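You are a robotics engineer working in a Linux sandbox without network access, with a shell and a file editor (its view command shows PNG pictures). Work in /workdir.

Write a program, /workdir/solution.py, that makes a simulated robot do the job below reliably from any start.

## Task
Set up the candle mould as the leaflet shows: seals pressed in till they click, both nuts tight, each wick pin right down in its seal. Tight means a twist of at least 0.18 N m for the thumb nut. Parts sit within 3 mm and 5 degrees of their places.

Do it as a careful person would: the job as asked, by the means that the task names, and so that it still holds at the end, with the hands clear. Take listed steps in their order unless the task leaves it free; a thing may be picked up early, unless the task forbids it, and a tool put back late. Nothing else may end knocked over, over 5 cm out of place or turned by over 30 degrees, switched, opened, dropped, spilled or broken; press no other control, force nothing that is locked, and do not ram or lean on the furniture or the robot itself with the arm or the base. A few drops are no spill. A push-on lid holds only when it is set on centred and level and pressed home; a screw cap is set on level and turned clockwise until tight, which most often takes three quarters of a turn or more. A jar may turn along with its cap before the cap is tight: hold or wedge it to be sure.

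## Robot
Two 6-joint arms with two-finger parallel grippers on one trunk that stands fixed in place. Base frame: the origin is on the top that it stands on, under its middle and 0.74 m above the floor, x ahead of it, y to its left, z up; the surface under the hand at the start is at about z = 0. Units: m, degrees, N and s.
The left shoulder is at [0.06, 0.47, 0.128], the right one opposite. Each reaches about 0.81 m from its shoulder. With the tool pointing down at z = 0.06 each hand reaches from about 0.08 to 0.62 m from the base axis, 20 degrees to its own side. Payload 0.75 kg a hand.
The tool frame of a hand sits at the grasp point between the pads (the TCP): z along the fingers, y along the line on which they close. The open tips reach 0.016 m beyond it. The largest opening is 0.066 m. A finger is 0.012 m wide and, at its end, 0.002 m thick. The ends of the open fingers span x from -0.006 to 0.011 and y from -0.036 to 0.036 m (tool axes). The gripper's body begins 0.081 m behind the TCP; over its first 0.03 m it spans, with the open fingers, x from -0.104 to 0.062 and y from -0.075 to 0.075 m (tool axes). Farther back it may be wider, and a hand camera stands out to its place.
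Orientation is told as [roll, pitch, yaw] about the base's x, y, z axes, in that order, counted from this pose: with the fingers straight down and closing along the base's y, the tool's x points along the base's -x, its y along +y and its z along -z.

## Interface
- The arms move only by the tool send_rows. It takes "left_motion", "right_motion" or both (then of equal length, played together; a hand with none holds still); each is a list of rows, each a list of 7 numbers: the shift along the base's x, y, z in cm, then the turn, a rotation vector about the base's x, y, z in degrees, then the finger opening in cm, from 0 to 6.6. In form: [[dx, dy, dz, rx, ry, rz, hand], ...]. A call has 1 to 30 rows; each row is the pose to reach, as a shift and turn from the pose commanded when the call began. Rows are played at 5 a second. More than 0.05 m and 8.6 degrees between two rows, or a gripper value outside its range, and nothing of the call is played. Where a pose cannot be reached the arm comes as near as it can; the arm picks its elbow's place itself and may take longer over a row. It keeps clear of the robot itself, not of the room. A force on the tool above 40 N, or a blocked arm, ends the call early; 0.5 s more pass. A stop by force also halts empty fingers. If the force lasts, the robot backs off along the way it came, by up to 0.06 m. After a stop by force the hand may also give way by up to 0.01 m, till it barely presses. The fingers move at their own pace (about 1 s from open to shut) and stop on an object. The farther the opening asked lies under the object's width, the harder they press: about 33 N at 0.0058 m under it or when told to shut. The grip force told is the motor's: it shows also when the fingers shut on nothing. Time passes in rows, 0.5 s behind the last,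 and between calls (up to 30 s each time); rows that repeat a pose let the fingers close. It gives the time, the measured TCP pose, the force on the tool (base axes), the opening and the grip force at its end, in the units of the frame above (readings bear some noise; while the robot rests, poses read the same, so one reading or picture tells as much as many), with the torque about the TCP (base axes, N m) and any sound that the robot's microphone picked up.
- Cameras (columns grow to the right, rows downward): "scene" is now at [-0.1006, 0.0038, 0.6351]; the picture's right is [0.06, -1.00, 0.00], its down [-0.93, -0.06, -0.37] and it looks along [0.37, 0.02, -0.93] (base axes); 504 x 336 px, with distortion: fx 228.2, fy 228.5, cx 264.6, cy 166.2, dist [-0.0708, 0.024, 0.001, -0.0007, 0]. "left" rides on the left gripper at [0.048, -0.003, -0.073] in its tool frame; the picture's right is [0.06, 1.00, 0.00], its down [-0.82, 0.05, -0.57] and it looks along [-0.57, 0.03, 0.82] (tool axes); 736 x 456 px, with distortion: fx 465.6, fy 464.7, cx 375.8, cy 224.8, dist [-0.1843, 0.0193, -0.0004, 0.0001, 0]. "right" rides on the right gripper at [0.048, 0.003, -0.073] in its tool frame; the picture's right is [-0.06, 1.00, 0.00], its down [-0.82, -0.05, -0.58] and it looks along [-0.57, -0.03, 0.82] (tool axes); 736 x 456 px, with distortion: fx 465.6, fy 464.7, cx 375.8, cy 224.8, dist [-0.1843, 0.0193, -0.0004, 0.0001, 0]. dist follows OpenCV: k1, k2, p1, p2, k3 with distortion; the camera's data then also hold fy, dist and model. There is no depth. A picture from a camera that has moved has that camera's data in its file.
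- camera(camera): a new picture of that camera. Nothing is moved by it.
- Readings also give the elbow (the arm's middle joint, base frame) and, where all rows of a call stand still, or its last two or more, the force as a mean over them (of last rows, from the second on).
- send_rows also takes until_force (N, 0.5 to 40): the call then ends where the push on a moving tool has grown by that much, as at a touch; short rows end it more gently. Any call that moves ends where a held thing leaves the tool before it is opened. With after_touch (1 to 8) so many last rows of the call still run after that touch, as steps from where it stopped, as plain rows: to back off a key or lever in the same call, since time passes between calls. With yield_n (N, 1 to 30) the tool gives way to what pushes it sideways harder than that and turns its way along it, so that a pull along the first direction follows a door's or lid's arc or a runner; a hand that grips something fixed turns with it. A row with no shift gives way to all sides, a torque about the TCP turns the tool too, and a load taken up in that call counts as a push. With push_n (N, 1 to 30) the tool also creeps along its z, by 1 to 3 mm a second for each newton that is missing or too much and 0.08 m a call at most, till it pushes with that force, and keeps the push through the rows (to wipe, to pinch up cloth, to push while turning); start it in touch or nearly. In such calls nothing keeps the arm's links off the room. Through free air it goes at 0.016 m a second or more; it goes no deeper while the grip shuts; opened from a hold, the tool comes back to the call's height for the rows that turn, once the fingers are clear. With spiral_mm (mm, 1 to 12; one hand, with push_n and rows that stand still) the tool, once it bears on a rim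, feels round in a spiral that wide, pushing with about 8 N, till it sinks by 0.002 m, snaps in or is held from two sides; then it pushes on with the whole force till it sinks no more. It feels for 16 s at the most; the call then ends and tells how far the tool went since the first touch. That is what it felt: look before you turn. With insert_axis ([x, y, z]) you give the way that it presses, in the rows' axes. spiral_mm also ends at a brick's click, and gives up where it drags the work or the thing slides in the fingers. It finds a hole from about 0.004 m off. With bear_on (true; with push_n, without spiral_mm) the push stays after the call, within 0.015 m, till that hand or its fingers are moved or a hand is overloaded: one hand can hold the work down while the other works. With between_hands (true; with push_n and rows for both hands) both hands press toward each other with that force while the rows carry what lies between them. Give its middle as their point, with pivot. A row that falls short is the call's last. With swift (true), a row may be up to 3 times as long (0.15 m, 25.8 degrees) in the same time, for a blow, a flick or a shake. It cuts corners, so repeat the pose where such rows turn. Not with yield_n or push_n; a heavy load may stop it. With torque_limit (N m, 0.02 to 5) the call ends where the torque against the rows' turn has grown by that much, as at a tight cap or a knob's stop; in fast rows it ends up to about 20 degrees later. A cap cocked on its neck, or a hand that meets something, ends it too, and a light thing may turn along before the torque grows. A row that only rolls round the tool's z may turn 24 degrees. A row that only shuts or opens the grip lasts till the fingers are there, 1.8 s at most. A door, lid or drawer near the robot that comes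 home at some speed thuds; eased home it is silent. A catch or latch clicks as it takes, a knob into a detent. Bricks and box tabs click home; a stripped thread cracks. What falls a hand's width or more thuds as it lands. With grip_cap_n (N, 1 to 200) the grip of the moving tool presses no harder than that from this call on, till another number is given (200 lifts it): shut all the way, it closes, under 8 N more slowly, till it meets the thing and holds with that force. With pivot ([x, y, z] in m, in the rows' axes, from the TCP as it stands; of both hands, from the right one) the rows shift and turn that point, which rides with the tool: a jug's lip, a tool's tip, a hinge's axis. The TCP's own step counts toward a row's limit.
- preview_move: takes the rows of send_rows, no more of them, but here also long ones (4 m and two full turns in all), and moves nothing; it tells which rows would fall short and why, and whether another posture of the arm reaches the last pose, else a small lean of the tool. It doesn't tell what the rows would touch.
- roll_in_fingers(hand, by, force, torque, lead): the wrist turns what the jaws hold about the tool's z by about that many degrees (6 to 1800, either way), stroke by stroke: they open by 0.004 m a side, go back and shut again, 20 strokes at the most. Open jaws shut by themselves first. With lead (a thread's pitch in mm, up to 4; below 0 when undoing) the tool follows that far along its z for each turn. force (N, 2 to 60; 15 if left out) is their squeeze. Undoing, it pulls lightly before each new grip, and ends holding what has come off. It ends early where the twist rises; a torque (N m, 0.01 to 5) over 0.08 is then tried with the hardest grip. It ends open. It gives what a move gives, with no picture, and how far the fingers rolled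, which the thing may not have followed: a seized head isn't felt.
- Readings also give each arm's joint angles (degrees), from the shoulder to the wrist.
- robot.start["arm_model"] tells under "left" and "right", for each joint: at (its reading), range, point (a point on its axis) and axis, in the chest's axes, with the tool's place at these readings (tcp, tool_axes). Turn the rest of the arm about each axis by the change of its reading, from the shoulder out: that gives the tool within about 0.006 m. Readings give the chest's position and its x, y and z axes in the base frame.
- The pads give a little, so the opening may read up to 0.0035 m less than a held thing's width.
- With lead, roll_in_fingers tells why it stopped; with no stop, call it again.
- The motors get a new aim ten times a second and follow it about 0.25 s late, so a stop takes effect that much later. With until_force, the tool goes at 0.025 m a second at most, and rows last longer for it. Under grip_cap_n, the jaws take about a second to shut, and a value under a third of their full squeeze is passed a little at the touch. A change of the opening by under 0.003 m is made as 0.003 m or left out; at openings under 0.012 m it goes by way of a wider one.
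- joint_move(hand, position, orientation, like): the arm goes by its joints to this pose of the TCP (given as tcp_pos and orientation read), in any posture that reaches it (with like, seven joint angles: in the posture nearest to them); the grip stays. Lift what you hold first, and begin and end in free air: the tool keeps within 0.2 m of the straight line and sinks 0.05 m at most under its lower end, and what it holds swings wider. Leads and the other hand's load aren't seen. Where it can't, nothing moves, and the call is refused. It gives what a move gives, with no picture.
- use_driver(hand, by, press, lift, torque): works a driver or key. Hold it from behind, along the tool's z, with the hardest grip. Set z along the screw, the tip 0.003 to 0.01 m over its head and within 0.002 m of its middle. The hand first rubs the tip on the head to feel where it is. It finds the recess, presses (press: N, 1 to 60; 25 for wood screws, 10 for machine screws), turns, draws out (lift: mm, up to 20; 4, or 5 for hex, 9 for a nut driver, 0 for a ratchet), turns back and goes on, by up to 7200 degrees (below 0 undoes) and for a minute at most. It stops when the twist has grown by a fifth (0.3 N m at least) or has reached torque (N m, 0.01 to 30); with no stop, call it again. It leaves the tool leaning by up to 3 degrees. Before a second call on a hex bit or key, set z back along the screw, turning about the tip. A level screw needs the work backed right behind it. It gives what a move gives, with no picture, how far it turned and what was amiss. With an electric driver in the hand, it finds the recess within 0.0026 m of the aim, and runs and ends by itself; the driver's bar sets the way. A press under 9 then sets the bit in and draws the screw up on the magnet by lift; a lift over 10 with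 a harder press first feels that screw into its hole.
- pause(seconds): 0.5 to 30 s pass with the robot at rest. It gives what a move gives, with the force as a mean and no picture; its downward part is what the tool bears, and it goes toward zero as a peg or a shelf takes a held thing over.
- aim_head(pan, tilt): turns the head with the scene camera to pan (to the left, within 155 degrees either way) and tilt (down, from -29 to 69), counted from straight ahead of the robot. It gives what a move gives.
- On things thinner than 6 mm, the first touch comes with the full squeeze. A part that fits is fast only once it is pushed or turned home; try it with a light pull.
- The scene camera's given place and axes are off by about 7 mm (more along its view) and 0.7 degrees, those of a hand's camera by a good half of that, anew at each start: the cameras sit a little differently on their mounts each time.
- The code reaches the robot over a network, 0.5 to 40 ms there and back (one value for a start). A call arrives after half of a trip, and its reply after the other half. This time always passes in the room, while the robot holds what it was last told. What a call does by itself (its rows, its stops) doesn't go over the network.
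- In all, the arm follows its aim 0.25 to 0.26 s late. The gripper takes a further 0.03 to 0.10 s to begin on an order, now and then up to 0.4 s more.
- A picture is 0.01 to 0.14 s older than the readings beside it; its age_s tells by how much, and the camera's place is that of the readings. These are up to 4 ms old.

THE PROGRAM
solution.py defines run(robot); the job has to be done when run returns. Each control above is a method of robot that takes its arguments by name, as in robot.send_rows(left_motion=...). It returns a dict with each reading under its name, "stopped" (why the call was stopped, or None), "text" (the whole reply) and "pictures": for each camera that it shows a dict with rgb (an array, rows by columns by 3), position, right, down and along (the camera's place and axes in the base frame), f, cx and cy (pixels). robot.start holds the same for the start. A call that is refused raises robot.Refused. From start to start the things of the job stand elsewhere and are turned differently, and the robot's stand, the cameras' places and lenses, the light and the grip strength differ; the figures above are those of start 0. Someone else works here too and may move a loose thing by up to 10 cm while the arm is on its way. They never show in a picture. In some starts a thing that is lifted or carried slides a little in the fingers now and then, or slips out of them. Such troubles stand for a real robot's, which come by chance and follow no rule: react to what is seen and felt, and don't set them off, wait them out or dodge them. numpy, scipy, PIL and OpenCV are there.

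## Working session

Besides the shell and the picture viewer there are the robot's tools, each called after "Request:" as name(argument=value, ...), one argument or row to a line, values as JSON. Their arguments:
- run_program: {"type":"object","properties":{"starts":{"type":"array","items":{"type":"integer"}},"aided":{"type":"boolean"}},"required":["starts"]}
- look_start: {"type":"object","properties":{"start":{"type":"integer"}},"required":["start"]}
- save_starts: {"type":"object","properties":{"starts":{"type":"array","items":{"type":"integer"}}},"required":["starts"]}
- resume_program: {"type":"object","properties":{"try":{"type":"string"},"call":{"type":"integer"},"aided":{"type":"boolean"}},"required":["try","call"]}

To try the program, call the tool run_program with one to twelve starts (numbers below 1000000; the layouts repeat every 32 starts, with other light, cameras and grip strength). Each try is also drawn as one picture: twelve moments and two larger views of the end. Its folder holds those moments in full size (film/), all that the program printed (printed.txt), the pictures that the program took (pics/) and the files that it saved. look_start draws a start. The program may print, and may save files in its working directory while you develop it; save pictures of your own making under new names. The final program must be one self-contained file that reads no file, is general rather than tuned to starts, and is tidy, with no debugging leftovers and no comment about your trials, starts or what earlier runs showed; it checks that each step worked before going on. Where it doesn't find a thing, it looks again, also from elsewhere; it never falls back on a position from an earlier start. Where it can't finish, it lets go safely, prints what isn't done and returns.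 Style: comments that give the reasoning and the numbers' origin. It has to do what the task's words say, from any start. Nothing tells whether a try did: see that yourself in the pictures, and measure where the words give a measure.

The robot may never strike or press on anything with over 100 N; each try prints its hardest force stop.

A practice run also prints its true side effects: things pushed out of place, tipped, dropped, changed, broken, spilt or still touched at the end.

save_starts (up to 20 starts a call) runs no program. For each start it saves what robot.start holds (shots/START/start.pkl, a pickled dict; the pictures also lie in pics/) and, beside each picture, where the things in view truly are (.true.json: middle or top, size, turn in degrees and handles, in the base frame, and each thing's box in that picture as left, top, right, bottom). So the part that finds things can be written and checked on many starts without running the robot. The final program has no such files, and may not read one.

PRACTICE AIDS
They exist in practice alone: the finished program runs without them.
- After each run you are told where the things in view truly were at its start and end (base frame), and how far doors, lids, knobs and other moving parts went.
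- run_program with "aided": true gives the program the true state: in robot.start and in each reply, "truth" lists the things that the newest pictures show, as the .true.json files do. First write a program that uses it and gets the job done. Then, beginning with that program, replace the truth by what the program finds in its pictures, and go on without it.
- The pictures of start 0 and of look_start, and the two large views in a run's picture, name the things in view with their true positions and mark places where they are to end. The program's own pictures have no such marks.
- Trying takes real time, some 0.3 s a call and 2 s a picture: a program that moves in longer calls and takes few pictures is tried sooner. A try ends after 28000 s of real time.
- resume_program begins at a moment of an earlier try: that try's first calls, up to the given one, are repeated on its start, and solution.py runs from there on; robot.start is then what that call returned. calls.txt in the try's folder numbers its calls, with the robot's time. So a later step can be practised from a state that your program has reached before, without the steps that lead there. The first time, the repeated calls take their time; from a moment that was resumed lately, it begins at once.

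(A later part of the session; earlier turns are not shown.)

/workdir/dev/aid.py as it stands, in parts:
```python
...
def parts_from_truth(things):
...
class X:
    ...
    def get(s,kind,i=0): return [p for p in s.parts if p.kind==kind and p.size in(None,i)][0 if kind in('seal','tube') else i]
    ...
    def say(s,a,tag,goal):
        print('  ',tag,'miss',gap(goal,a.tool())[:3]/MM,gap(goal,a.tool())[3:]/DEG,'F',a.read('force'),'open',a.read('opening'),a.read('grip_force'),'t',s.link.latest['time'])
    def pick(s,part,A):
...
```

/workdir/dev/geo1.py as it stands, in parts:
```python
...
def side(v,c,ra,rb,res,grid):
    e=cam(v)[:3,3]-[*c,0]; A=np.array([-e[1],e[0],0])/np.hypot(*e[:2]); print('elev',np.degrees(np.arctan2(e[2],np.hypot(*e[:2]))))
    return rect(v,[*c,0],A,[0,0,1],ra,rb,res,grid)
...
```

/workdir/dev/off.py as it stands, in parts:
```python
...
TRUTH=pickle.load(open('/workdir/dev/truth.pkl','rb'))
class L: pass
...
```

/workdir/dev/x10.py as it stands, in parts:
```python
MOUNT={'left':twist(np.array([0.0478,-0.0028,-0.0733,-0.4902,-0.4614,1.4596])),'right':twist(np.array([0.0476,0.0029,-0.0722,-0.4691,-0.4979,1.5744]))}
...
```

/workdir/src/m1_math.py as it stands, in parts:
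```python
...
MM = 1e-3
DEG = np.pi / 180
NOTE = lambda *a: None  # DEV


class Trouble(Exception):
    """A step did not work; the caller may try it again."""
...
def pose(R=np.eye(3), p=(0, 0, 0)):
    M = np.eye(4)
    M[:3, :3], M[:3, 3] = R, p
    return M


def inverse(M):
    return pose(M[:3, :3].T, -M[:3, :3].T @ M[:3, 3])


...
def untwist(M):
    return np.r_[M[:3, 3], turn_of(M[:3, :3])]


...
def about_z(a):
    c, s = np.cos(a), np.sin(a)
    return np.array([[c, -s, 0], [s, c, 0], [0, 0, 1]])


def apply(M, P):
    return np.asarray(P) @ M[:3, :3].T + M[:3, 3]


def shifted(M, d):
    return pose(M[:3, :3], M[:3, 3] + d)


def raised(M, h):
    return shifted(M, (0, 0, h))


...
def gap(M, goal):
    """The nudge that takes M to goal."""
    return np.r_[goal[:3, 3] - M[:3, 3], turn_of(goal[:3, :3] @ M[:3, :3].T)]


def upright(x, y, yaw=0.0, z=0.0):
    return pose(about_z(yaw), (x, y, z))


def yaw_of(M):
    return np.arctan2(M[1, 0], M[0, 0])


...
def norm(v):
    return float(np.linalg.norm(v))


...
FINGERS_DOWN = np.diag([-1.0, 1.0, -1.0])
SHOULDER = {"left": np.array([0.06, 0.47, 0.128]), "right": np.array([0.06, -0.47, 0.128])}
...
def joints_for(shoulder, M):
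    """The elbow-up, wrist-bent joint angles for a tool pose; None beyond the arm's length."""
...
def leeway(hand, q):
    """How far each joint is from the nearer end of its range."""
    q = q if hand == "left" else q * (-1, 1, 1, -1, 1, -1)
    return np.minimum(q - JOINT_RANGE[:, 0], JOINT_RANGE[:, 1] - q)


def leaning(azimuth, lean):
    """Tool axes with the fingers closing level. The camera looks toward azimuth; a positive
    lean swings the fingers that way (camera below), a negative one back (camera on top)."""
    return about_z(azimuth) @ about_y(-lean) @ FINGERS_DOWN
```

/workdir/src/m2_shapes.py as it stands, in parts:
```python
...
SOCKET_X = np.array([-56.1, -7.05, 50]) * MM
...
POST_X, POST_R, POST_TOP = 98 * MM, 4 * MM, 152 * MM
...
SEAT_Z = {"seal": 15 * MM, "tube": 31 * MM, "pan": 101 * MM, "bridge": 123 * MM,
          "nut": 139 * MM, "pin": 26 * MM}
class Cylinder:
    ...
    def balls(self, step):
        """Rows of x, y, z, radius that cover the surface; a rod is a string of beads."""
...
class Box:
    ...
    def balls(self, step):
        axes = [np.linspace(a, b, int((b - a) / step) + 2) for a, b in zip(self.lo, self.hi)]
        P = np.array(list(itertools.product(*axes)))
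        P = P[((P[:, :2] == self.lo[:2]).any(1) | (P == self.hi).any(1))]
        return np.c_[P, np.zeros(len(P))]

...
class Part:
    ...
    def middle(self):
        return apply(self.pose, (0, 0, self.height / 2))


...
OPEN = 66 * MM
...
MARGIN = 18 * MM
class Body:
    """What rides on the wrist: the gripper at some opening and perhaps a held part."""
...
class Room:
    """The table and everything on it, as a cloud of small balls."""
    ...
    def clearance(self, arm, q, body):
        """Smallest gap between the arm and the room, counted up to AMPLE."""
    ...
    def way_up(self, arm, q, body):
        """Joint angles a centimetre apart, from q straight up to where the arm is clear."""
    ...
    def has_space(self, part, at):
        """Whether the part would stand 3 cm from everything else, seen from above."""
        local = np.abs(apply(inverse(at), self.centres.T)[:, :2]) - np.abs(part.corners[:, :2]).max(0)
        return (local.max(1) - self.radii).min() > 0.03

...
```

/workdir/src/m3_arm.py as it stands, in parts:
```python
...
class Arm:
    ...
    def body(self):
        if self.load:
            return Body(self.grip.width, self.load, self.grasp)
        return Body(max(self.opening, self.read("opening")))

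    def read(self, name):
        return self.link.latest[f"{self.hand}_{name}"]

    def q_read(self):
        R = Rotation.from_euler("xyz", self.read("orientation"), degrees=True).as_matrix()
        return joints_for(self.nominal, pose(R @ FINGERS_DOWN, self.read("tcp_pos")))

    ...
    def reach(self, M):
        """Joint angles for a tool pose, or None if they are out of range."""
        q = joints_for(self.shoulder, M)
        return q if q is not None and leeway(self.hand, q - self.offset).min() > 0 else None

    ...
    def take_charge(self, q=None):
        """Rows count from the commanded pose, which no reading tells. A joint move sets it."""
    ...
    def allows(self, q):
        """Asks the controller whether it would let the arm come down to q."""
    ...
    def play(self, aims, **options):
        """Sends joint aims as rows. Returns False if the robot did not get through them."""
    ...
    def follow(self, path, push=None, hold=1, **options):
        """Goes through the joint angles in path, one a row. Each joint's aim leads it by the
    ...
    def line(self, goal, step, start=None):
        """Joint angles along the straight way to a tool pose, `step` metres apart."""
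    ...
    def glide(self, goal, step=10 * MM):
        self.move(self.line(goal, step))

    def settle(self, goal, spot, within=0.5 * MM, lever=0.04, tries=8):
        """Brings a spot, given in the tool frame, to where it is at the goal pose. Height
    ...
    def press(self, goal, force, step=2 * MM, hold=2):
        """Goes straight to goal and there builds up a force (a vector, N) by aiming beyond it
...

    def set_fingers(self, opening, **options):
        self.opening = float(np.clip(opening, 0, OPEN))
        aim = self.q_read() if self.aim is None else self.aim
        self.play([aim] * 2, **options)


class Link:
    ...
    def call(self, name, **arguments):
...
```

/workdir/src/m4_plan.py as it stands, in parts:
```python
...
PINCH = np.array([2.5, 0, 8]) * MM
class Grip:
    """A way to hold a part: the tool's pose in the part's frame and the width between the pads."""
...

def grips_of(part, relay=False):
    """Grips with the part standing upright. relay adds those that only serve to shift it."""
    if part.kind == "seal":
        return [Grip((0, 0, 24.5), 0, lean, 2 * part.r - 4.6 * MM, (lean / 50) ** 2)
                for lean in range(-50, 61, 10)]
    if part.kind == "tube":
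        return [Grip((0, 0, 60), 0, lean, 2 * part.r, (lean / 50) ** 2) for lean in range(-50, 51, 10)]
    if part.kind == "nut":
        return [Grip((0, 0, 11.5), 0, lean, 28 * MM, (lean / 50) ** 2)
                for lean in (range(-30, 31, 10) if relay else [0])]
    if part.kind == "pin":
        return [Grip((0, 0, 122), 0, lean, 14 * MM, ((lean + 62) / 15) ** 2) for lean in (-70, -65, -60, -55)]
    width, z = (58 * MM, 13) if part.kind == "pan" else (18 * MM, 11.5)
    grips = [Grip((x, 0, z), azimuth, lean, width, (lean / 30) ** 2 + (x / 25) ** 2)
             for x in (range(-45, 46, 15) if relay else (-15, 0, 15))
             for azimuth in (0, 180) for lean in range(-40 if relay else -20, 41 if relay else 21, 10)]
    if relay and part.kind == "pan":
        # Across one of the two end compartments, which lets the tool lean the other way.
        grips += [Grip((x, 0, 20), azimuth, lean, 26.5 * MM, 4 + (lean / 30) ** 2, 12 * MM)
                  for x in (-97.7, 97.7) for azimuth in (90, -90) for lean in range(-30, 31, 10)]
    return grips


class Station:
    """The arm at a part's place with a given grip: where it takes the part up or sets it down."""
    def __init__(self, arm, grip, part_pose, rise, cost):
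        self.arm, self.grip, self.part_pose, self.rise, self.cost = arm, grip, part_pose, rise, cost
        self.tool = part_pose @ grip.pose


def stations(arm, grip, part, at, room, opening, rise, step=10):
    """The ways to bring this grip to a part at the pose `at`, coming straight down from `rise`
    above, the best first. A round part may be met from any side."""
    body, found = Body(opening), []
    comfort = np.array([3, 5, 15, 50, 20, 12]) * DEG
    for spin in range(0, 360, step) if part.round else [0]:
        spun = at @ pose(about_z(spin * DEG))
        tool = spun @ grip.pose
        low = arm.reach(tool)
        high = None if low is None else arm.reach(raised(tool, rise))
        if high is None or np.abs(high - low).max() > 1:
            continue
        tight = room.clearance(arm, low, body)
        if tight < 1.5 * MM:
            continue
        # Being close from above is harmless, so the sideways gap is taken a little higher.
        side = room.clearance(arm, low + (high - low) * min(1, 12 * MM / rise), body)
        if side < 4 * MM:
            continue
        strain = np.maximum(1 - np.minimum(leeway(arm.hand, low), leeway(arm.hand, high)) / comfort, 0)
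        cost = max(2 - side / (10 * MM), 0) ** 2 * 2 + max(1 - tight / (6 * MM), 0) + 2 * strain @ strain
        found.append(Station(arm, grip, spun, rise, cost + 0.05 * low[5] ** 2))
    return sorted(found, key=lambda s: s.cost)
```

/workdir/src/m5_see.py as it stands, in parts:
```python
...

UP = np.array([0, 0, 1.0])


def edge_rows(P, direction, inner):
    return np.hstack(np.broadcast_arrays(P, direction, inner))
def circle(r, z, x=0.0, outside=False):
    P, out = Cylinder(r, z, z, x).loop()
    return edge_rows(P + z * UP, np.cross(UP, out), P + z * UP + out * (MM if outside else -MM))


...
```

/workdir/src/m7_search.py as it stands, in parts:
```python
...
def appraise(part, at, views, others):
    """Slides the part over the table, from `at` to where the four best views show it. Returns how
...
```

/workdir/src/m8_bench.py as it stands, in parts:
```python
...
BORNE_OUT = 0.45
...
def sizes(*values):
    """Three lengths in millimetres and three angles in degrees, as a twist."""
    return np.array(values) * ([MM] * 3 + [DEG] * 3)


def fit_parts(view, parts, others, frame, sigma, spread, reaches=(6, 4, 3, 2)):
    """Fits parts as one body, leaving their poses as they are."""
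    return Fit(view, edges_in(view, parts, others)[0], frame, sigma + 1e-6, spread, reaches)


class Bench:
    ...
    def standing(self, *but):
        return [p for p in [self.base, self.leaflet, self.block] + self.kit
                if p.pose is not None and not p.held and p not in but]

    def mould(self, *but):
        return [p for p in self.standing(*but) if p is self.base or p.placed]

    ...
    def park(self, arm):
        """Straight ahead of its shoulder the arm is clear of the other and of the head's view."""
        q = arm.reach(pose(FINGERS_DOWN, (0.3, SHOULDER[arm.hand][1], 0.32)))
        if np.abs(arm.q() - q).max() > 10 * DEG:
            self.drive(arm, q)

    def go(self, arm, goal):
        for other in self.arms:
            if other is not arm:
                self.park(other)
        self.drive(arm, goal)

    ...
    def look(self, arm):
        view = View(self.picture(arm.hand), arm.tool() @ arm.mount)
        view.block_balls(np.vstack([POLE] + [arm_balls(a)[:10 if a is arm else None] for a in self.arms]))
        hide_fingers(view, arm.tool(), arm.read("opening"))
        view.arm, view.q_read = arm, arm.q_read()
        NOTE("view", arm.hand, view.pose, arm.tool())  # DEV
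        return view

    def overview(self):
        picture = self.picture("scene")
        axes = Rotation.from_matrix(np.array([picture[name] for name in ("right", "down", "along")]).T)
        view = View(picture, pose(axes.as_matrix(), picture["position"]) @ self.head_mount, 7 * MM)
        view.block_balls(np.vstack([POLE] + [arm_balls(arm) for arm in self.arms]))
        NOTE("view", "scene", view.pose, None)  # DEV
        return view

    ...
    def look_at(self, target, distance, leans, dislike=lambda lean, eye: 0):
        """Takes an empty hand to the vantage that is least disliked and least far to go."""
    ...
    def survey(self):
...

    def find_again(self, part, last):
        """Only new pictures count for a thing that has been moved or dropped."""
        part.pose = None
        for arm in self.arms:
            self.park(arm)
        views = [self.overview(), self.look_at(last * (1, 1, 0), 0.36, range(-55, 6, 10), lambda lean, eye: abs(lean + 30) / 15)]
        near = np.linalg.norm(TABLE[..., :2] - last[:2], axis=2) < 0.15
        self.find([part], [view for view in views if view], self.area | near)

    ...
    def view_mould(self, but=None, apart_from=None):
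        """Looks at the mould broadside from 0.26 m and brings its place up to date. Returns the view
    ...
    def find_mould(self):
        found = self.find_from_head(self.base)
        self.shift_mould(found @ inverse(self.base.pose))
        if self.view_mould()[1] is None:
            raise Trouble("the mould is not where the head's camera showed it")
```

```bash
cd /workdir && python3 - <<'E'
def sub(f,a,b):
    s=open(f).read(); assert s.count(a)>=1,(f,a); open(f,'w').write(s.replace(a,b,1))
f='src/m3_arm.py'
sub(f,'''    def set_fingers(self''','''    def roll(self, angle, **options):
        """Turns the last joint alone, clockwise as the hand looks if positive, in calls of less
        than half a circle. Returns False if the turn was stopped."""
        pieces = int(abs(angle) / (160 * DEG)) + 1
        for _ in range(pieces):
            if not self.play([self.aim + (0, 0, 0, 0, 0, angle / pieces)] * 2, **options):
                self.aim = self.q_read()
                return False
        return True

    def set_fingers(self''')
f='src/m4_plan.py'
sub(f,'''def grips_of(part, relay=False):''','''def pokes_of(part):
    """The shut fingertips, 8 mm beyond the pinch, on the middle of a part's top."""
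    return [Grip(part.height / MM * UP - 8 * leaning(0, lean * DEG)[:, 2], 0, lean, 0, (lean / 20) ** 2)
            for lean in range(-20, 21, 10)]


def grips_of(part, relay=False):''')
sub(f,"def stations(arm, grip, part, at, room, opening, rise, step=10):","def best_station(arm, grip, part, at, room, opening, rise):")
sub(f,'''    """The ways to bring this grip to a part at the pose `at`, coming straight down from `rise`
    above, the best first. A round part may be met from any side."""''','''    """The best way, if there is one, to bring this grip to a part at the pose `at`, coming
    straight down from `rise` above. A round part may be met from any side."""''')
sub(f,"for spin in range(0, 360, step) if part.round","for spin in range(0, 360, 6) if part.round")
sub(f,"    return sorted(found, key=lambda s: s.cost)","    return min(found, key=lambda station: station.cost, default=None)")
sub(f,'''        self.tool = part_pose @ grip.pose
''','''        self.tool, self.allowed = part_pose @ grip.pose, None

    def is_allowed(self):
        """The controller keeps the arm off the robot by rules of its own, so it is asked."""
        if self.allowed is None:
            self.allowed = self.arm.allows(self.arm.reach(self.tool))
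        return self.allowed
''')
sub('src/m5_see.py','''UP = np.array([0, 0, 1.0])


''','')
sub('src/m1_math.py','''DEG = np.pi / 180
''','''DEG = np.pi / 180
UP = np.array([0, 0, 1.0])
''')
E
cat > src/m9_job.py <<'E'
# ---------------------------------------------------------------------------
# The job
# ---------------------------------------------------------------------------

# For each kind: the height of its underside where it can first touch the mould, the height at
# which it is let go, and the push in N that seats it. A nut is let go on the tip of its post. A
# pin is let go 14 mm high, where the fingers still clear the bridge, and then pushed down.
WAY_IN = {"seal": (17 * MM, SEAT_Z["seal"], 16), "tube": (43 * MM, SEAT_Z["tube"], 8),
          "pan": (POST_TOP, SEAT_Z["pan"], 6), "bridge": (POST_TOP, SEAT_Z["bridge"], 6),
          "nut": (POST_TOP, 148 * MM, 3), "pin": (139 * MM, 40 * MM, 0)}
LIFT = 45 * MM
HOVER = 15 * MM
NUT_PITCH = 1.25 * MM
# Where to aim when a part has failed to go in, in steps of 2.5 mm. x is the way that the
# hand's camera looks, along which it judges least well.
SECOND_AIMS = [(0, 0), (0, 0), (1, 0), (-1, 0), (0, 1), (0, -1), (2, 0), (-2, 0)]


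class Plan:
    """pick is None for a part already in hand. If not final, place is a spot on the table at
    which the part changes hands or grips."""

    def __init__(self, cost, pick, place, final):
        self.cost, self.pick, self.place, self.final = cost, pick, place, final


class Job(Bench):

    # ----- planning

    def free_spots(self, part, room, goal):
        """Poses at which the part could be set down, those on its way to the goal first."""
        places = TABLE[::14, ::14][self.area[::14, ::14]]
        detour = [norm(p - part.pose[:3, 3]) + 1.5 * norm(p - goal[:3, 3]) for p in places]
        for place in places[np.argsort(detour)]:
            for yaw in [0] if part.round else range(0, 360, 30):
                if place[0] > 0.08 and room.has_space(part, upright(*place[:2], yaw * DEG)):
                    yield upright(*place[:2], yaw * DEG)

    def plan(self, part, x, aside=False):
        """The easiest way to get the part to its seat, x along the base."""
        entry, release, _ = WAY_IN[part.kind]
        goal, room = self.base.pose @ upright(x, 0, 0, release), self.room(part)

        def usable(hands, at, rise, taking):
            found = {(arm, grip): best_station(arm, grip, part, at, room, grip.wide if taking else grip.loose, rise)
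                     for arm, grip in hands}
            return {hand: station for hand, station in found.items() if station}

        def pairs(picks, places, final):
            return sorted((Plan(hand[1].cost + place.cost + (picks[hand].cost if picks[hand] else 0), picks[hand], place, final)
                           for hand, place in places.items() if hand in picks), key=lambda plan: plan.cost)

        def holds(hands):
            held = {(arm, arm.grip): None for arm in self.arms if arm.load is part}
            return held or usable(hands, part.pose, LIFT, True)

        rise = entry - release + HOVER
        seats = usable(itertools.product(self.arms, grips_of(part)), goal, rise, False)
        picks = holds(seats)
        plans = [] if aside else pairs(picks, usable(picks, goal, rise, False) if part.held else seats, True)
        # A cost over 10 means gaps of a few millimetres; a change of grip is safer than that.
        if part.kind != "pin" and not (plans and plans[0].cost < 10):
            picks = holds(itertools.product(self.arms, grips_of(part, relay=True)))
            seats = dict(sorted(seats.items(), key=lambda item: item[1].cost + item[0][1].cost)[:8])
            relays = []
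            for spot in self.free_spots(part, room, goal) if picks else []:
                onward = pairs(usable(seats, spot, LIFT, True), seats, True)
                for plan in pairs(picks, usable(picks, spot, LIFT, False), False)[:3] if onward else []:
                    plan.cost += onward[0].cost + 5
                    relays.append(plan)
                if len(relays) > 40:
                    break
            plans = sorted(plans + relays, key=lambda plan: plan.cost)
        for plan in plans[:20]:
            if (plan.pick is None or plan.pick.is_allowed()) and plan.place.is_allowed():
                return plan
        raise Trouble(f"no grip gets the {part.name} to its seat")

    # ----- taking up

    def lookout(self, pick):
        """Above the part and, if the fingers lean forward, back far enough for the camera to see it."""
        arm, room = pick.arm, self.room()
        pinch, backward = apply(pick.tool, PINCH), np.cross(pick.tool[:3, 1], -UP)
        options = []
        for up, back in itertools.product((LIFT, 0.065, 0.09), (0, 0.02, 0.04, 0.06)):
            tool = shifted(pick.tool, up * UP + back * backward)
            q, ray = arm.reach(tool), apply(inverse(tool @ arm.mount), pinch)
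            if q is not None:
                # The picture's upper edge is at a slope of 0.5.
                unseen = max(-ray[1] / ray[2] - 0.25, 0)
                tight = max(10 * MM - room.clearance(arm, q, Body(pick.grip.wide)), 0)
                options.append((up + back + unseen + 20 * tight, q))
        return min(options, key=lambda option: option[0])[1]

    def measure(self, part, view):
        """The pose at which a close view shows a loose part, or None if it isn't there."""
        found = []
        for flip in (0,) if part.round else (0, np.pi):
            seen = copy.copy(part)
            seen.pose = part.pose @ pose(about_z(flip))
            turning = 0 if part.round else 3
            for spread in (sizes(9, 9, 3, 0, 0, turning), np.zeros(6)):
                frame = pose(p=apply(seen.pose, part.height * UP))
                fit = fit_parts(view, [seen], self.standing(part), frame, sizes(5, 5, 2, 0, 0, turning), spread)
                seen.pose = fit.motion @ seen.pose
            found.append((fit.support, seen.pose))
            NOTE("measure", part.name, flip, fit.support, fit.count, seen.pose, part.pose)  # DEV
        support, at = max(found, key=lambda item: item[0])
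        return at if support > BORNE_OUT else None

    def take(self, part, pick):
        arm, grip = pick.arm, pick.grip
        arm.opening = grip.wide
        self.go(arm, self.lookout(pick))
        seen, before = self.measure(part, self.look(arm)), part.pose
        if seen is None:
            self.find_again(part)
            raise Trouble(f"the {part.name} was not where it had been seen")
        # A height that seems wrong is the arm's error, so it counts for this grip alone.
        part.pose = upright(*seen[:2, 3], yaw_of(seen), before[2, 3])
        q = arm.reach(part.pose @ inverse(before) @ pick.tool)
        if q is None or norm(gap(before, seen)[3:]) > 1 or self.room(part).clearance(arm, q, Body(grip.wide)) < MM:
            raise Trouble(f"the {part.name} needs another grip")
        at = seen @ inverse(before) @ pick.part_pose
        tool = at @ grip.pose
        arm.glide(raised(tool, LIFT))
        arm.move(arm.line(raised(tool, 12 * MM), 10 * MM) + arm.line(tool, 4 * MM, raised(tool, 12 * MM)))
        arm.settle(tool, PINCH, 0.7 * MM)
        arm.set_fingers(0)
        # The pads give by up to 3.5 mm, and a seal squashes by an eighth.
        short = grip.width - arm.read("opening")
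        NOTE("grip", part.name, short, arm.read("grip_force"), at, arm.tool())  # DEV
        if not -2 * MM < short < 4 * MM + grip.width / 6 * (part.kind == "seal"):
            arm.set_fingers(grip.wide)
            self.withdraw(arm)
            raise Trouble(f"the fingers did not close on the {part.name}")
        arm.load, arm.grip, arm.grasp, part.held = part, copy.copy(grip), inverse(at) @ arm.tool(), True
        arm.glide(raised(tool, LIFT), 6 * MM)

    # ----- setting down

    def fit_grasp(self, arm, view):
        """How the part sits in the fingers: much as it was taken, unless it has clearly slid along
        the pads or swung about them."""
        part, tool = arm.load, arm.tool()
        if part.kind == "seal":
            part.squash = min(1, (arm.read("opening") + 0.5 * MM) / (2 * part.r - 5.4 * MM))
        swing = 0.7 if part.round else 2
        found = []
        for bonus, sigma, spread in ((0.1, sizes(1.5, 1, 1.5, 1, swing, 1), sizes(3, 1.5, 3, 0, 0, 0)),
                                     (0.0, sizes(6, 1, 6, 1, 8, 1), sizes(12, 1.5, 12, 0, 16, 0))):
            part.pose = tool @ inverse(arm.grasp)
            for _ in range(1 + (not bonus)):
                fit = fit_parts(view, [part], [], tool @ pose(p=PINCH), sigma, spread)
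                part.pose, spread = fit.motion @ part.pose, spread / 6
            found.append((fit.support + bonus, part.pose))
            NOTE("grasp", part.name, fit.support, fit.count, untwist(inverse(tool @ pose(p=PINCH)) @ part.pose @ arm.grasp @ pose(p=PINCH)), part.pose)  # DEV
        support, part.pose = max(found, key=lambda item: item[0])
        if support < BORNE_OUT:
            part.pose = tool @ inverse(arm.grasp)
        arm.grasp = arm.grip.pose = inverse(part.pose) @ tool

    def hover(self, place):
        """Carries the part to above its place and looks at it there."""
        arm = place.arm
        q = joints_for(arm.shoulder, raised(place.part_pose @ arm.grasp, place.rise))
        if q is None:
            raise Trouble(f"out of the {arm.hand} arm's reach")
        self.go(arm, q)
        view = self.look(arm)
        self.fit_grasp(arm, view)
        return view

    def lower(self, arm, at, entry, push):
        """Lowers the held part to the pose `at`. It is lined up 4 mm above `entry`, the height over
        that pose at which it can first touch, and goes on in stages so that it never bears hard
        on something that blocks it. Returns whether it got down."""
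        part, tool = arm.load, at @ arm.grasp
        if arm.reach(tool) is None or self.room(part).clearance(arm, arm.reach(tool), Body(arm.grip.width)) < -MM:
            raise Trouble(f"the {part.name} sits too badly in the fingers")
        above = raised(tool, entry + 4 * MM)
        arm.glide(above, 5 * MM)
        arm.settle(above, inverse(arm.grasp)[:3, 3], 0.4 * MM, 0.04 if part.round else 0.09)
        for height in np.arange(entry - 8 * MM, 4 * MM, -22 * MM):
            done, _ = arm.follow(arm.line(raised(tool, height), 3 * MM))
            NOTE("stage", part.name, height, gap(raised(tool, height), arm.tool()), arm.read("force"))  # DEV
            if not done or arm.tool()[2, 3] > tool[2, 3] + height + 4 * MM:
                return False
        done = arm.press(tool, -push * UP)
        NOTE("stage", part.name, 0, gap(tool, arm.tool()), arm.read("force"))  # DEV
        return done and arm.tool()[2, 3] < tool[2, 3] + 3 * MM

    def withdraw(self, arm):
        path = self.room().way_up(arm, arm.q(), Body(OPEN))[1:]
        if path:
            arm.move(arm.line(arm.tool(path[0]), 4 * MM) + path[1:])

    def let_go(self, arm, at):
        """The push is taken off first, or the hand would drop as the fingers open."""
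        part = arm.load
        arm.follow([arm.q()], hold=0)
        arm.set_fingers(arm.grip.loose)
        arm.load, part.held, part.pose, part.squash = None, False, at, 1.0

    def put_down(self, place):
        self.hover(place)
        self.lower(place.arm, place.part_pose, 4 * MM, 4)
        self.let_go(place.arm, place.part_pose)
        self.withdraw(place.arm)

    def mould_is_gone(self):
        support, weight, at = appraise(self.base, self.base.pose, [self.overview()], self.standing())
        NOTE("gone", support, weight, gap(self.base.pose, at))  # DEV
        return weight > 0.05 and (support < 0.3 or norm(gap(self.base.pose, at)[:2]) > 6 * MM)

    def put_in(self, place, misses):
        """Brings the held part into the mould. Returns the pose at which it sits there as the arm
        reckons, or None if it didn't go in and is back above."""
        arm, part = place.arm, place.arm.load
        entry, release, push = WAY_IN[part.kind]
        view = self.hover(place)
        frame = raised(place.part_pose, entry - release)
        fit = fit_parts(view, self.mould(), self.standing() + [part], frame, sizes(1.5, 1.5, 0.7, 0.05, 0.05, 0.4),
                        sizes(4, 4, 0, 0, 0, 1))
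        NOTE("local", part.name, fit.support, fit.count, gap(frame, fit.motion @ frame))  # DEV
        seen = fit.support > BORNE_OUT and fit.count > 30
        if not seen and self.mould_is_gone():
            self.find_mould()
            raise Trouble("the mould has been moved")
        at = (fit.motion if seen else np.eye(4)) @ place.part_pose
        at = at @ pose(p=(*(2.5 * MM * np.array(SECOND_AIMS[misses % len(SECOND_AIMS)])), 0))
        heard = len(self.link.sounds)
        down = self.lower(arm, at, entry - release, push)
        if part.kind == "seal":
            for harder in (24, 32):
                if "snap" not in self.link.sounds[heard:]:
                    arm.press(at @ arm.grasp, -harder * UP)
            down = "snap" in self.link.sounds[heard:]
        if down:
            return at
        arm.glide(raised(at @ arm.grasp, place.rise), 6 * MM)
        return None

    # ----- nuts and pins

    def wrench(self, arm):
        """Turns a seated nut on in steps of 2 degrees. The reading includes up to 0.1 N m of the
        joint's friction, so 0.32 leaves more than the 0.18 asked; from about 0.55 the mould would
        turn along. Returns False if the nut turns on freely or the joint runs out."""
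        tight, start = False, arm.aim[5]
        while not tight and arm.aim[5] < min(start + 50 * DEG, 170 * DEG):
            arm.roll(2 * DEG)
            tight = arm.read("torque")[2] > 0.32
            NOTE("wrench", arm.q_read()[5], arm.read("torque")[2])  # DEV
        arm.roll(arm.q_read()[5] - arm.aim[5])
        return tight

    def screw_down(self, arm, nut, at):
        """Strokes of 308 degrees, with the nut on the last joint's axis. About nine bring it down."""
        height = at[2, 3]
        for _ in range(14):
            # The fingertips stay 3.5 mm above the nut's underside, and so above the bridge.
            q = joints_for(arm.shoulder, pose(FINGERS_DOWN, (*at[:2, 3], height + 19.5 * MM)))
            if arm.aim is None:
                arm.take_charge()
            arm.roll(-155 * DEG - arm.aim[5])
            arm.settle(arm.tool(np.r_[q[:5], arm.q()[5]]), (0, 0, 10 * MM), 0.7 * MM)
            arm.set_fingers(0)
            if abs(arm.read("opening") - 26.5 * MM) > 3 * MM:
                arm.set_fingers(36 * MM)
                return False
            begun = arm.q()[5]
            free = arm.roll(308 * DEG, torque_limit=0.1)
            height = max(height - NUT_PITCH * (arm.q()[5] - begun) / (2 * np.pi), SEAT_Z["nut"])
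            NOTE("stroke", free, height, arm.q()[5] - begun, arm.read("torque"), arm.read("opening"))  # DEV
            tight = not free and self.wrench(arm)
            arm.set_fingers(36 * MM)
            if tight:
                nut.pose[2, 3] = height
                return True
        return False

    def poke(self, part, force):
        """Pushes a part that stands high in the mould down with the shut fingertips."""
        room = self.room(part)
        options = [best_station(arm, poke, part, part.pose, room, 0, 25 * MM) for arm in self.arms for poke in pokes_of(part)]
        options = sorted(filter(None, options), key=lambda s: s.cost + s.grip.cost + norm(s.arm.tool()[:3, 3] - s.tool[:3, 3]) * 4)
        station = next((s for s in options[:6] if s.is_allowed()), None)
        if station is None:
            raise Trouble(f"no finger gets at the {part.name}")
        arm, above = station.arm, raised(station.tool, 20 * MM)
        arm.opening = 0
        self.go(arm, arm.reach(above))
        arm.settle(raised(station.tool, 16 * MM), (0, 0, 16 * MM), 0.7 * MM)
        arm.press(station.tool, -force * UP, 1.5 * MM)
        NOTE("poke", gap(station.tool, arm.tool()), arm.read("force"))  # DEV
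        arm.glide(above)

    # ----- checking

    def excess_height(self, part):
        """How much higher than its pose in the mould the part is seen, or None if it isn't seen
        there from either of two places."""
        view = None
        for _ in range(2):
            view, displaced = self.view_mould(part, view)
            if displaced is None:
                self.find_mould()
                continue
            seen = copy.copy(part)
            seen.pose = displaced @ part.pose
            fit = fit_parts(view, [seen], self.standing(part), pose(p=seen.middle()), sizes(0.8, 0.8, 6, 0.3, 0.3, 0.3),
                            sizes(1.5, 1.5, 12, 0, 0, 0))
            NOTE("seated", part.name, fit.support, fit.count, fit.x)  # DEV
            if fit.support > BORNE_OUT:
                return fit.x[2]
        return None

    def finish(self, arm, part, at, x):
        """Lets go of a part that has gone in, drives it home, and checks that it sits right."""
        self.let_go(arm, self.base.pose @ upright(x, 0, 0, at[2, 3]))
        part.placed = True
        home = part.kind != "nut" or self.screw_down(arm, part, at)
        self.withdraw(arm)
        part.pose[2, 3] = SEAT_Z[part.kind]
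        if part.kind == "pin":
            self.poke(part, 4)
        excess = self.excess_height(part)
        if home and excess is not None and abs(excess) < 2.5 * MM:
            return
        part.placed = False
        if excess is None:
            self.find_again(part)
        else:
            part.pose = raised(part.pose, excess)
        raise Trouble(f"the {part.name} does not sit right")

    def recover(self):
        """After a stop: forgets a part that has left the fingers, and gets the hands into free air."""
        for arm in self.arms:
            if arm.load:
                self.link.call("pause", seconds=1.5)
                if arm.read("opening") < arm.grip.width * 0.6:
                    part, arm.load = arm.load, None
                    part.held, part.squash = False, 1.0
                    part.pose = arm.tool() @ inverse(arm.grasp)
                    self.find_again(part)

    def install(self, part, x):
        misses, aside = 0, False
        for _ in range(16):
            try:
                if part.pose is None:
                    self.find_again(part)
                plan = self.plan(part, x, aside and part.held)
                NOTE("plan", part.name, plan.cost, plan.final, plan.place.arm.hand, plan.place.grip.lean, plan.place.part_pose)  # DEV
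                aside = False
                if plan.pick:
                    self.take(part, plan.pick)
                if not plan.final:
                    self.put_down(plan.place)
                    continue
                at = self.put_in(plan.place, misses)
                if at is not None:
                    return self.finish(plan.place.arm, part, at, x)
                misses += 1
                if self.view_mould()[1] is None:
                    self.find_mould()
            except Trouble as trouble:
                print(f"{part.name}: {trouble}")
                NOTE("trouble", str(trouble))  # DEV
                self.recover()
        raise Trouble(f"the {part.name} could not be put in")

    def cost(self, part, x):
        try:
            return self.plan(part, x).cost
        except Trouble:
            return np.inf

    def step(self, kind):
        """One step of the leaflet. Within it, whatever is easiest goes first, which also makes
        room for the rest."""
        while True:
            loose = [p for p in self.kit if p.kind == kind and not p.placed]
            if not loose:
                return
            filled = [apply(inverse(self.base.pose), p.middle())[0] for p in self.kit if p.kind == kind and p.placed]
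            empty = [x for x in {"nut": (-POST_X, POST_X), "pin": SOCKET_X[::-1]}.get(kind, (0,))
                     if all(abs(x - other) > 0.02 for other in filled)]
            # The hand comes from the small end with the pins, so the far ones go in first.
            jobs = [(p, x) for p in loose for x in ([SOCKET_X[p.size]] if p.r else empty[:1 if kind == "pin" else 2])]
            self.install(*(jobs[0] if len(jobs) == 1 else min(jobs, key=lambda job: self.cost(*job))))

    def clear_hands(self):
        for arm in self.arms:
            self.park(arm)


def run(robot):
    job = Job(robot)
    try:
        job.survey()
        for kind in ("seal", "tube", "pan", "bridge", "nut", "pin"):
            job.step(kind)
        print("The mould is set up.")
    except Trouble as trouble:
        print(f"Stopped: {trouble}. Not done: {', '.join(p.name for p in job.kit if not p.placed)}.")
    job.clear_hands()
E
python3 - <<'E'
def sub(f,a,b):
    s=open(f).read(); assert s.count(a)>=1,(f,a); open(f,'w').write(s.replace(a,b,1))
f='/workdir/src/m8_bench.py'
sub(f,'''    def find_again(self, part, last):
        """Only new pictures count for a thing that has been moved or dropped."""
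        part.pose = None
''','''    def find_again(self, part):
        """Only new pictures count for a thing that has been moved or dropped."""
        last, part.pose = (self.base if part.pose is None else part).middle(), None
''')
E
cat > dev/p1.py <<'E'
from off import *
import lib
def fake(s):
    r=L(); r.start={}; r.Refused=KeyError
    j=Job(r); P=parts_from_truth(TRUTH[s]); 
    for a in j.arms:
        a.mount=MOUNT[a.hand]; a.allows=lambda q:True; a.cur=a.reach(pose(FINGERS_DOWN,(.3,SHOULDER[a.hand][1],.32))); a.q_read=(lambda a:lambda:a.cur)(a); a.read=(lambda a:lambda n:a.opening)(a)
        def move(path,a=a):
            room=j.room(beside=a); b=a.body(); c=min(room.clearance(a,q,b) for q in path); j.minc.append(c); j.rows+=len(path); a.cur=path[-1]
        a.move=move
    for p in [j.base,j.leaflet,j.block]+j.kit:
        t=next((t for t in P if t.name==p.name),None)
        if t is None: print('layout',s,'lacks',p.name); 
        else: p.pose=t.pose; P.remove(t)
    if j.leaflet.pose is None: j.leaflet.pose=upright(j.base.pose[0,3]+.19,j.base.pose[1,3]-.07,-90*DEG)@STANCE['leaflet']
    j.kit=[p for p in j.kit if p.pose is not None]
    x,y=j.base.pose[:2,3]; j.area=(np.abs(TABLE[...,0]-x)<.36)&(np.abs(TABLE[...,1]-y)<.53); j.neighbours=[Box((-200,300),(-800,-515),(0,110)).balls(0.02)+(x,y,0,0)]
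    j.minc=[]; j.rows=0; j.look=lambda arm:'view'
    def install(part,x):
        o=''
        for k in range(3):
            pl=j.plan(part,x); a=pl.place.arm; a.opening=pl.pick.grip.wide
            j.go(a,j.lookout(pl.pick)); a.cur=a.reach(raised(pl.pick.tool,LIFT)); a.load,a.grip,a.grasp,part.held=part,pl.pick.grip,pl.pick.grip.pose,True
            j.go(a,a.reach(raised(pl.place.tool,pl.place.rise))); a.cur=a.reach(pl.place.tool); a.load=None; part.held=False; part.pose=pl.place.part_pose; a.opening=a.grip.loose
            a.cur=j.room().way_up(a,a.cur,Body(OPEN))[-1]
            o+='%s%d/%.0f%s'%(a.hand[0],a.grip.lean,pl.cost,' ' if pl.final else '>')
            if pl.final: break
        part.placed=True; part.pose=j.base.pose@upright(x,0,0,SEAT_Z[part.kind])
        if part.kind=='pin':
            room=j.room(part); op=[best_station(a,p,part,part.pose,room,0,25*MM) for a in j.arms for p in pokes_of(part)]; o+='pk%.0f '%min([s.cost+s.grip.cost for s in op if s],default=99)
        h=max(p.pose[2,3]+p.height*(p is not j.base) for p in j.mould())
        if j.look_at(apply(j.base.pose,(0,0,h/2)),.26+h/3,range(-25,26,10)) is None: o+='NOLOOK '
        j.out+=part.name[:1]+part.kind[0]+':'+o
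    j.install=install; j.out=''
    return j
if __name__=='__main__':
  for s in map(int,sys.argv[1:]):
    j=fake(s); t=time.time()
    try:
        for kind in ("seal","tube","pan","bridge","nut","pin"): j.step(kind)
    except Trouble as e: j.out+=' TROUBLE '+str(e)
    print(s,j.out,'minc %.0f'%(min(j.minc,default=0)/MM),'rows',j.rows,'%.0fs'%(time.time()-t),flush=True)
E
cd dev; export OPENBLAS_NUM_THREADS=1; (timeout 560 python3 p1.py $(seq 0 2 31) > p1a.txt 2>&1 &); timeout 560 python3 p1.py $(seq 1 2 31) > p1b.txt 2>&1; sleep 5; cat p1a.txt p1b.txt
```

```text
0 ls:l20/0  TROUBLE the left arm has no clear way minc 16 rows 65 12s
2 ms:l0/0 ls:l20/0 ss:l30/1 mt:l0/0 lt:l10/0 st:l0/1 pp:r10/2 bb:r10/3 nn:r0/2 nn:r0/10>l0/2 pp:l-60/0 pk0 pp:l-60/0 pk0 pp:l-55/1 pk0  minc 4 rows 681 96s
4 ls:l20/0 ms:l20/0 ss:l30/1 mt:l10/0 lt:l20/0 st:l0/1 pp:r0/2 bb:r0/2 nn:r0/2 nn:r20/12>l0/2 pp:l-65/0 pk0 pp:l-60/0 pk0 pp:l-55/1 pk0  minc 4 rows 677 72s
6 ms:l-20/0 ls:l20/0 ss:l30/1 mt:l10/0 lt:l20/0 st:l0/0 pp:r0/2 bb:r0/2 nn:r0/2 nn:r0/10>l0/2 pp:l-65/0 pk0 pp:l-60/0 pk0 pp:l-55/1 pk0  minc 4 rows 722 76s
8 ms:l10/0 ls:l20/0 ss:l30/1 mt:l10/0 lt:l20/0 st:r20/1 pp:r10/11>r0/2 bb:r0/2 nn:r0/2 nn:r0/10>l0/2 pp:l-65/0 pk0 pp:l-60/0 pk0 pp:l-55/1 pk0  minc 4 rows 696 77s
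10 ms:l-10/0 ls:r-30/0 ss:l30/1 mt:l10/0 lt:l20/0 st:l0/0 pp:r-10/9>r0/2 bb:r0/2 nn:r0/2 nn:r0/10>l0/2 pp:l-65/0 pk0 pp:l-60/0 pk0 pp:l-55/1 pk0  minc 4 rows 751 69s
12 ms:l0/0 ls:l20/0 ss:r40/1 st:l-10/0 lt:l20/0 mt:l10/0 pp:r10/2 bb:r0/2 nn:r0/2 nn:r10/10>l0/2 pp:l-65/0 pk0 pp:l-60/0 pk0 pp:l-55/1 pk0  minc 4 rows 699 84s
1 ms:l0/0 ls:l20/0 ss:r30/1 mt:l10/0 st:r10/0 lt:l20/0 pp:r10/2 bb:r0/2 nn:r0/2 nn:r0/10>l0/2 pp:l-65/0 pk0 pp:l-60/0 pk0 pp:l-55/1 pk0  minc 4 rows 759 85s
3 ms:l0/0 ls:l20/0 ss:l30/1 mt:l10/0 lt:l20/0 st:r10/0 pp:r20/3 bb:r0/2 nn:r0/2 nn:r0/10>l0/2 pp:l-65/0 pk0 pp:l-60/0 pk0 pp:l-55/1 pk0  minc 4 rows 671 83s
layout 5 lacks leaflet
5 ms:l0/0 ls:l20/0 ss:l30/1 mt:l10/0 st:l0/0 lt:l20/0 pp:l-10/12>l-20/2 bb:r0/2 nn:r0/2 nn:r0/10>l0/2 pp:l-65/0 pk0 pp:l-60/0 pk0 pp:l-55/1 pk0  minc 4 rows 741 83s
layout 7 lacks leaflet
7 ms:l0/0 ls:l20/0 ss:l30/1 mt:l10/0 st:l0/0 lt:l-10/0 pp:r-20/2 bb:r-20/4 nn:r0/2 nn:l20/10>l0/2 pp:l-60/0 pk0 pp:l-60/0 pk0 pp:l-55/1 pk0  minc 4 rows 629 64s
layout 9 lacks leaflet
9 ms:l-20/0 ls:l20/0 ss:l30/1 lt:l10/0 st:l-10/0 mt:l10/0 pp:r30/11>l-10/2 bb:r10/3 nn:r0/2 nn:r0/10>l0/2 pp:l-60/0 pk0 pp:l-60/0 pk0 pp:l-55/1 pk0  minc 4 rows 754 80s
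11 ms:l-20/0 ls:l20/0 ss:r40/1 mt:l10/0 lt:l20/0 st:l0/0 pp:r0/2 bb:r0/2 nn:r0/2 nn:r20/11>l0/2 pp:l-65/0 pk0 pp:l-60/0 pk0 pp:l-55/1 pk0  minc 4 rows 711 88s
```

```bash
cd /workdir && python3 - <<'E'
def sub(f,a,b):
    s=open(f).read(); assert s.count(a)>=1,(f,a); open(f,'w').write(s.replace(a,b,1))
f='src/m4_plan.py'
s=open(f).read(); i=s.index('    body, found = Body(opening), []')
open(f,'w').write(s[:i]+'''    comfort = np.array([3, 5, 15, 50, 20, 12]) * DEG
    reachable = []
    for spin in range(0, 360, 6) if part.round else [0]:
        spun = at @ pose(about_z(spin * DEG))
        low = arm.reach(spun @ grip.pose)
        high = None if low is None else arm.reach(raised(spun @ grip.pose, rise))
        if high is not None and np.abs(high - low).max() < 1:
            strain = np.maximum(1 - np.minimum(leeway(arm.hand, low), leeway(arm.hand, high)) / comfort, 0)
            reachable.append((2 * strain @ strain + 0.05 * low[5] ** 2, spun, low, high))
    best, body = None, Body(opening)
    for effort, spun, low, high in sorted(reachable, key=lambda way: way[0]):
        if best and best.cost < effort + 0.1:
            break
        tight = room.clearance(arm, low, body)
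        # Being close from above is harmless, so the sideways gap is taken a little higher.
        side = room.clearance(arm, low + (high - low) * min(1, 12 * MM / rise), body) if tight > 1.5 * MM else 0
        cost = effort + max(2 - side / (10 * MM), 0) ** 2 * 2 + max(1 - tight / (3 * MM), 0)
        if side > 4 * MM and not (best and best.cost < cost):
            best = Station(arm, grip, spun, rise, cost)
    return best
''')
f='src/m9_job.py'
sub(f,'''            self.install(*(jobs[0] if len(jobs) == 1 else min(jobs, key=lambda job: self.cost(*job))))
''','''            self.install(*self.easiest(jobs))
''')
sub(f,'''    def cost(self, part, x):
        try:
            return self.plan(part, x).cost
        except Trouble:
            return np.inf
''','''    def easiest(self, jobs):
        costs = []
        for job in jobs if len(jobs) > 1 else []:
            try:
                costs.append(self.plan(*job).cost)
            except Trouble:
                costs.append(np.inf)
            if costs[-1] < 3:
                break
        return jobs[int(np.argmin(costs or [0]))]
''')
E
cd dev; export OPENBLAS_NUM_THREADS=1; cat > p2.py <<'E'
from p1 import *
import cProfile,pstats
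j=fake(2); pr=cProfile.Profile(); pr.enable()
for kind in ("seal","tube","pan","bridge","nut","pin"): j.step(kind)
pr.disable(); print(j.out); pstats.Stats(pr).sort_stats('cumtime').print_stats(16)
j=fake(0)
old=Room.route
def route(self,arm,a,b,body,margin=MARGIN):
    r=old(self,arm,a,b,body,margin)
    if r is None: print('fail',a/DEG,b/DEG,self.clearance(arm,a,body),self.clearance(arm,b,body),arm.tool(b)[:3,3],arm.tool(a)[:3,3])
    return r
Room.route=route
try: j.step('seal')
except Trouble: pass
E
python3 p2.py | cut -c1-200
```

```text
ss:l-30/1 ms:l0/0 ls:l20/0 st:l-10/0 mt:l0/0 lt:l10/0 pp:r10/2 bb:r10/2 nn:r0/1 nn:r0/9>l0/2 pp:l-60/0 pk0 pp:l-60/0 pk0 pp:l-55/1 pk0 
         14204333 function calls (14202522 primitive calls) in 69.576 seconds

   Ordered by: cumulative time
   List reduced from 229 to 16 due to restriction <16>

   ncalls  tottime  percall  cumtime  percall filename:lineno(function)
        6    0.001    0.000   69.576   11.596 /workdir/src/m9_job.py:388(step)
       22    0.010    0.000   53.376    2.426 /workdir/src/m9_job.py:40(plan)
     2580    2.575    0.001   52.798    0.020 /workdir/src/m4_plan.py:63(best_station)
      887    0.065    0.000   52.270    0.059 /workdir/src/m9_job.py:45(usable)
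       13    0.004    0.000   47.420    3.648 /workdir/dev/p1.py:19(install)
    48796   18.728    0.000   41.391    0.001 /workdir/src/m2_shapes.py:201(clearance)
       13    0.001    0.000   22.155    1.704 /workdir/src/m9_job.py:377(easiest)
   181195    0.506    0.000   16.888    0.000 /workdir/src/m3_arm.py:57(reach)
   181195    6.407    0.000   15.200    0.000 /workdir/src/m1_math.py:146(joints_for)
       41    0.001    0.000   13.951    0.340 /workdir/src/m8_bench.py:62(go)
       48    0.006    0.000   13.940    0.290 /workdir/src/m8_bench.py:47(drive)
       48    0.060    0.001   11.741    0.245 /workdir/src/m2_shapes.py:246(route)
      450    0.177    0.000    9.765    0.022 /workdir/src/m2_shapes.py:218(passable)
    52524    3.379    0.000    8.187    0.000 /workdir/src/m1_math.py:123(skeleton)
   799574    7.449    0.000    7.449    0.000 {method 'reduce' of 'numpy.ufunc' objects}
       24    0.000    0.000    6.539    0.272 /workdir/src/m9_job.py:54(holds)


fail [-72.46   7.03 117.56 -26.68  73.59 -47.66] [-66.51  48.35  48.87 -12.75 110.02 -25.98] 0.036844730377197266 0.01447947509586811 [0.21 0.02 0.07] [0.07 0.17 0.08]
```

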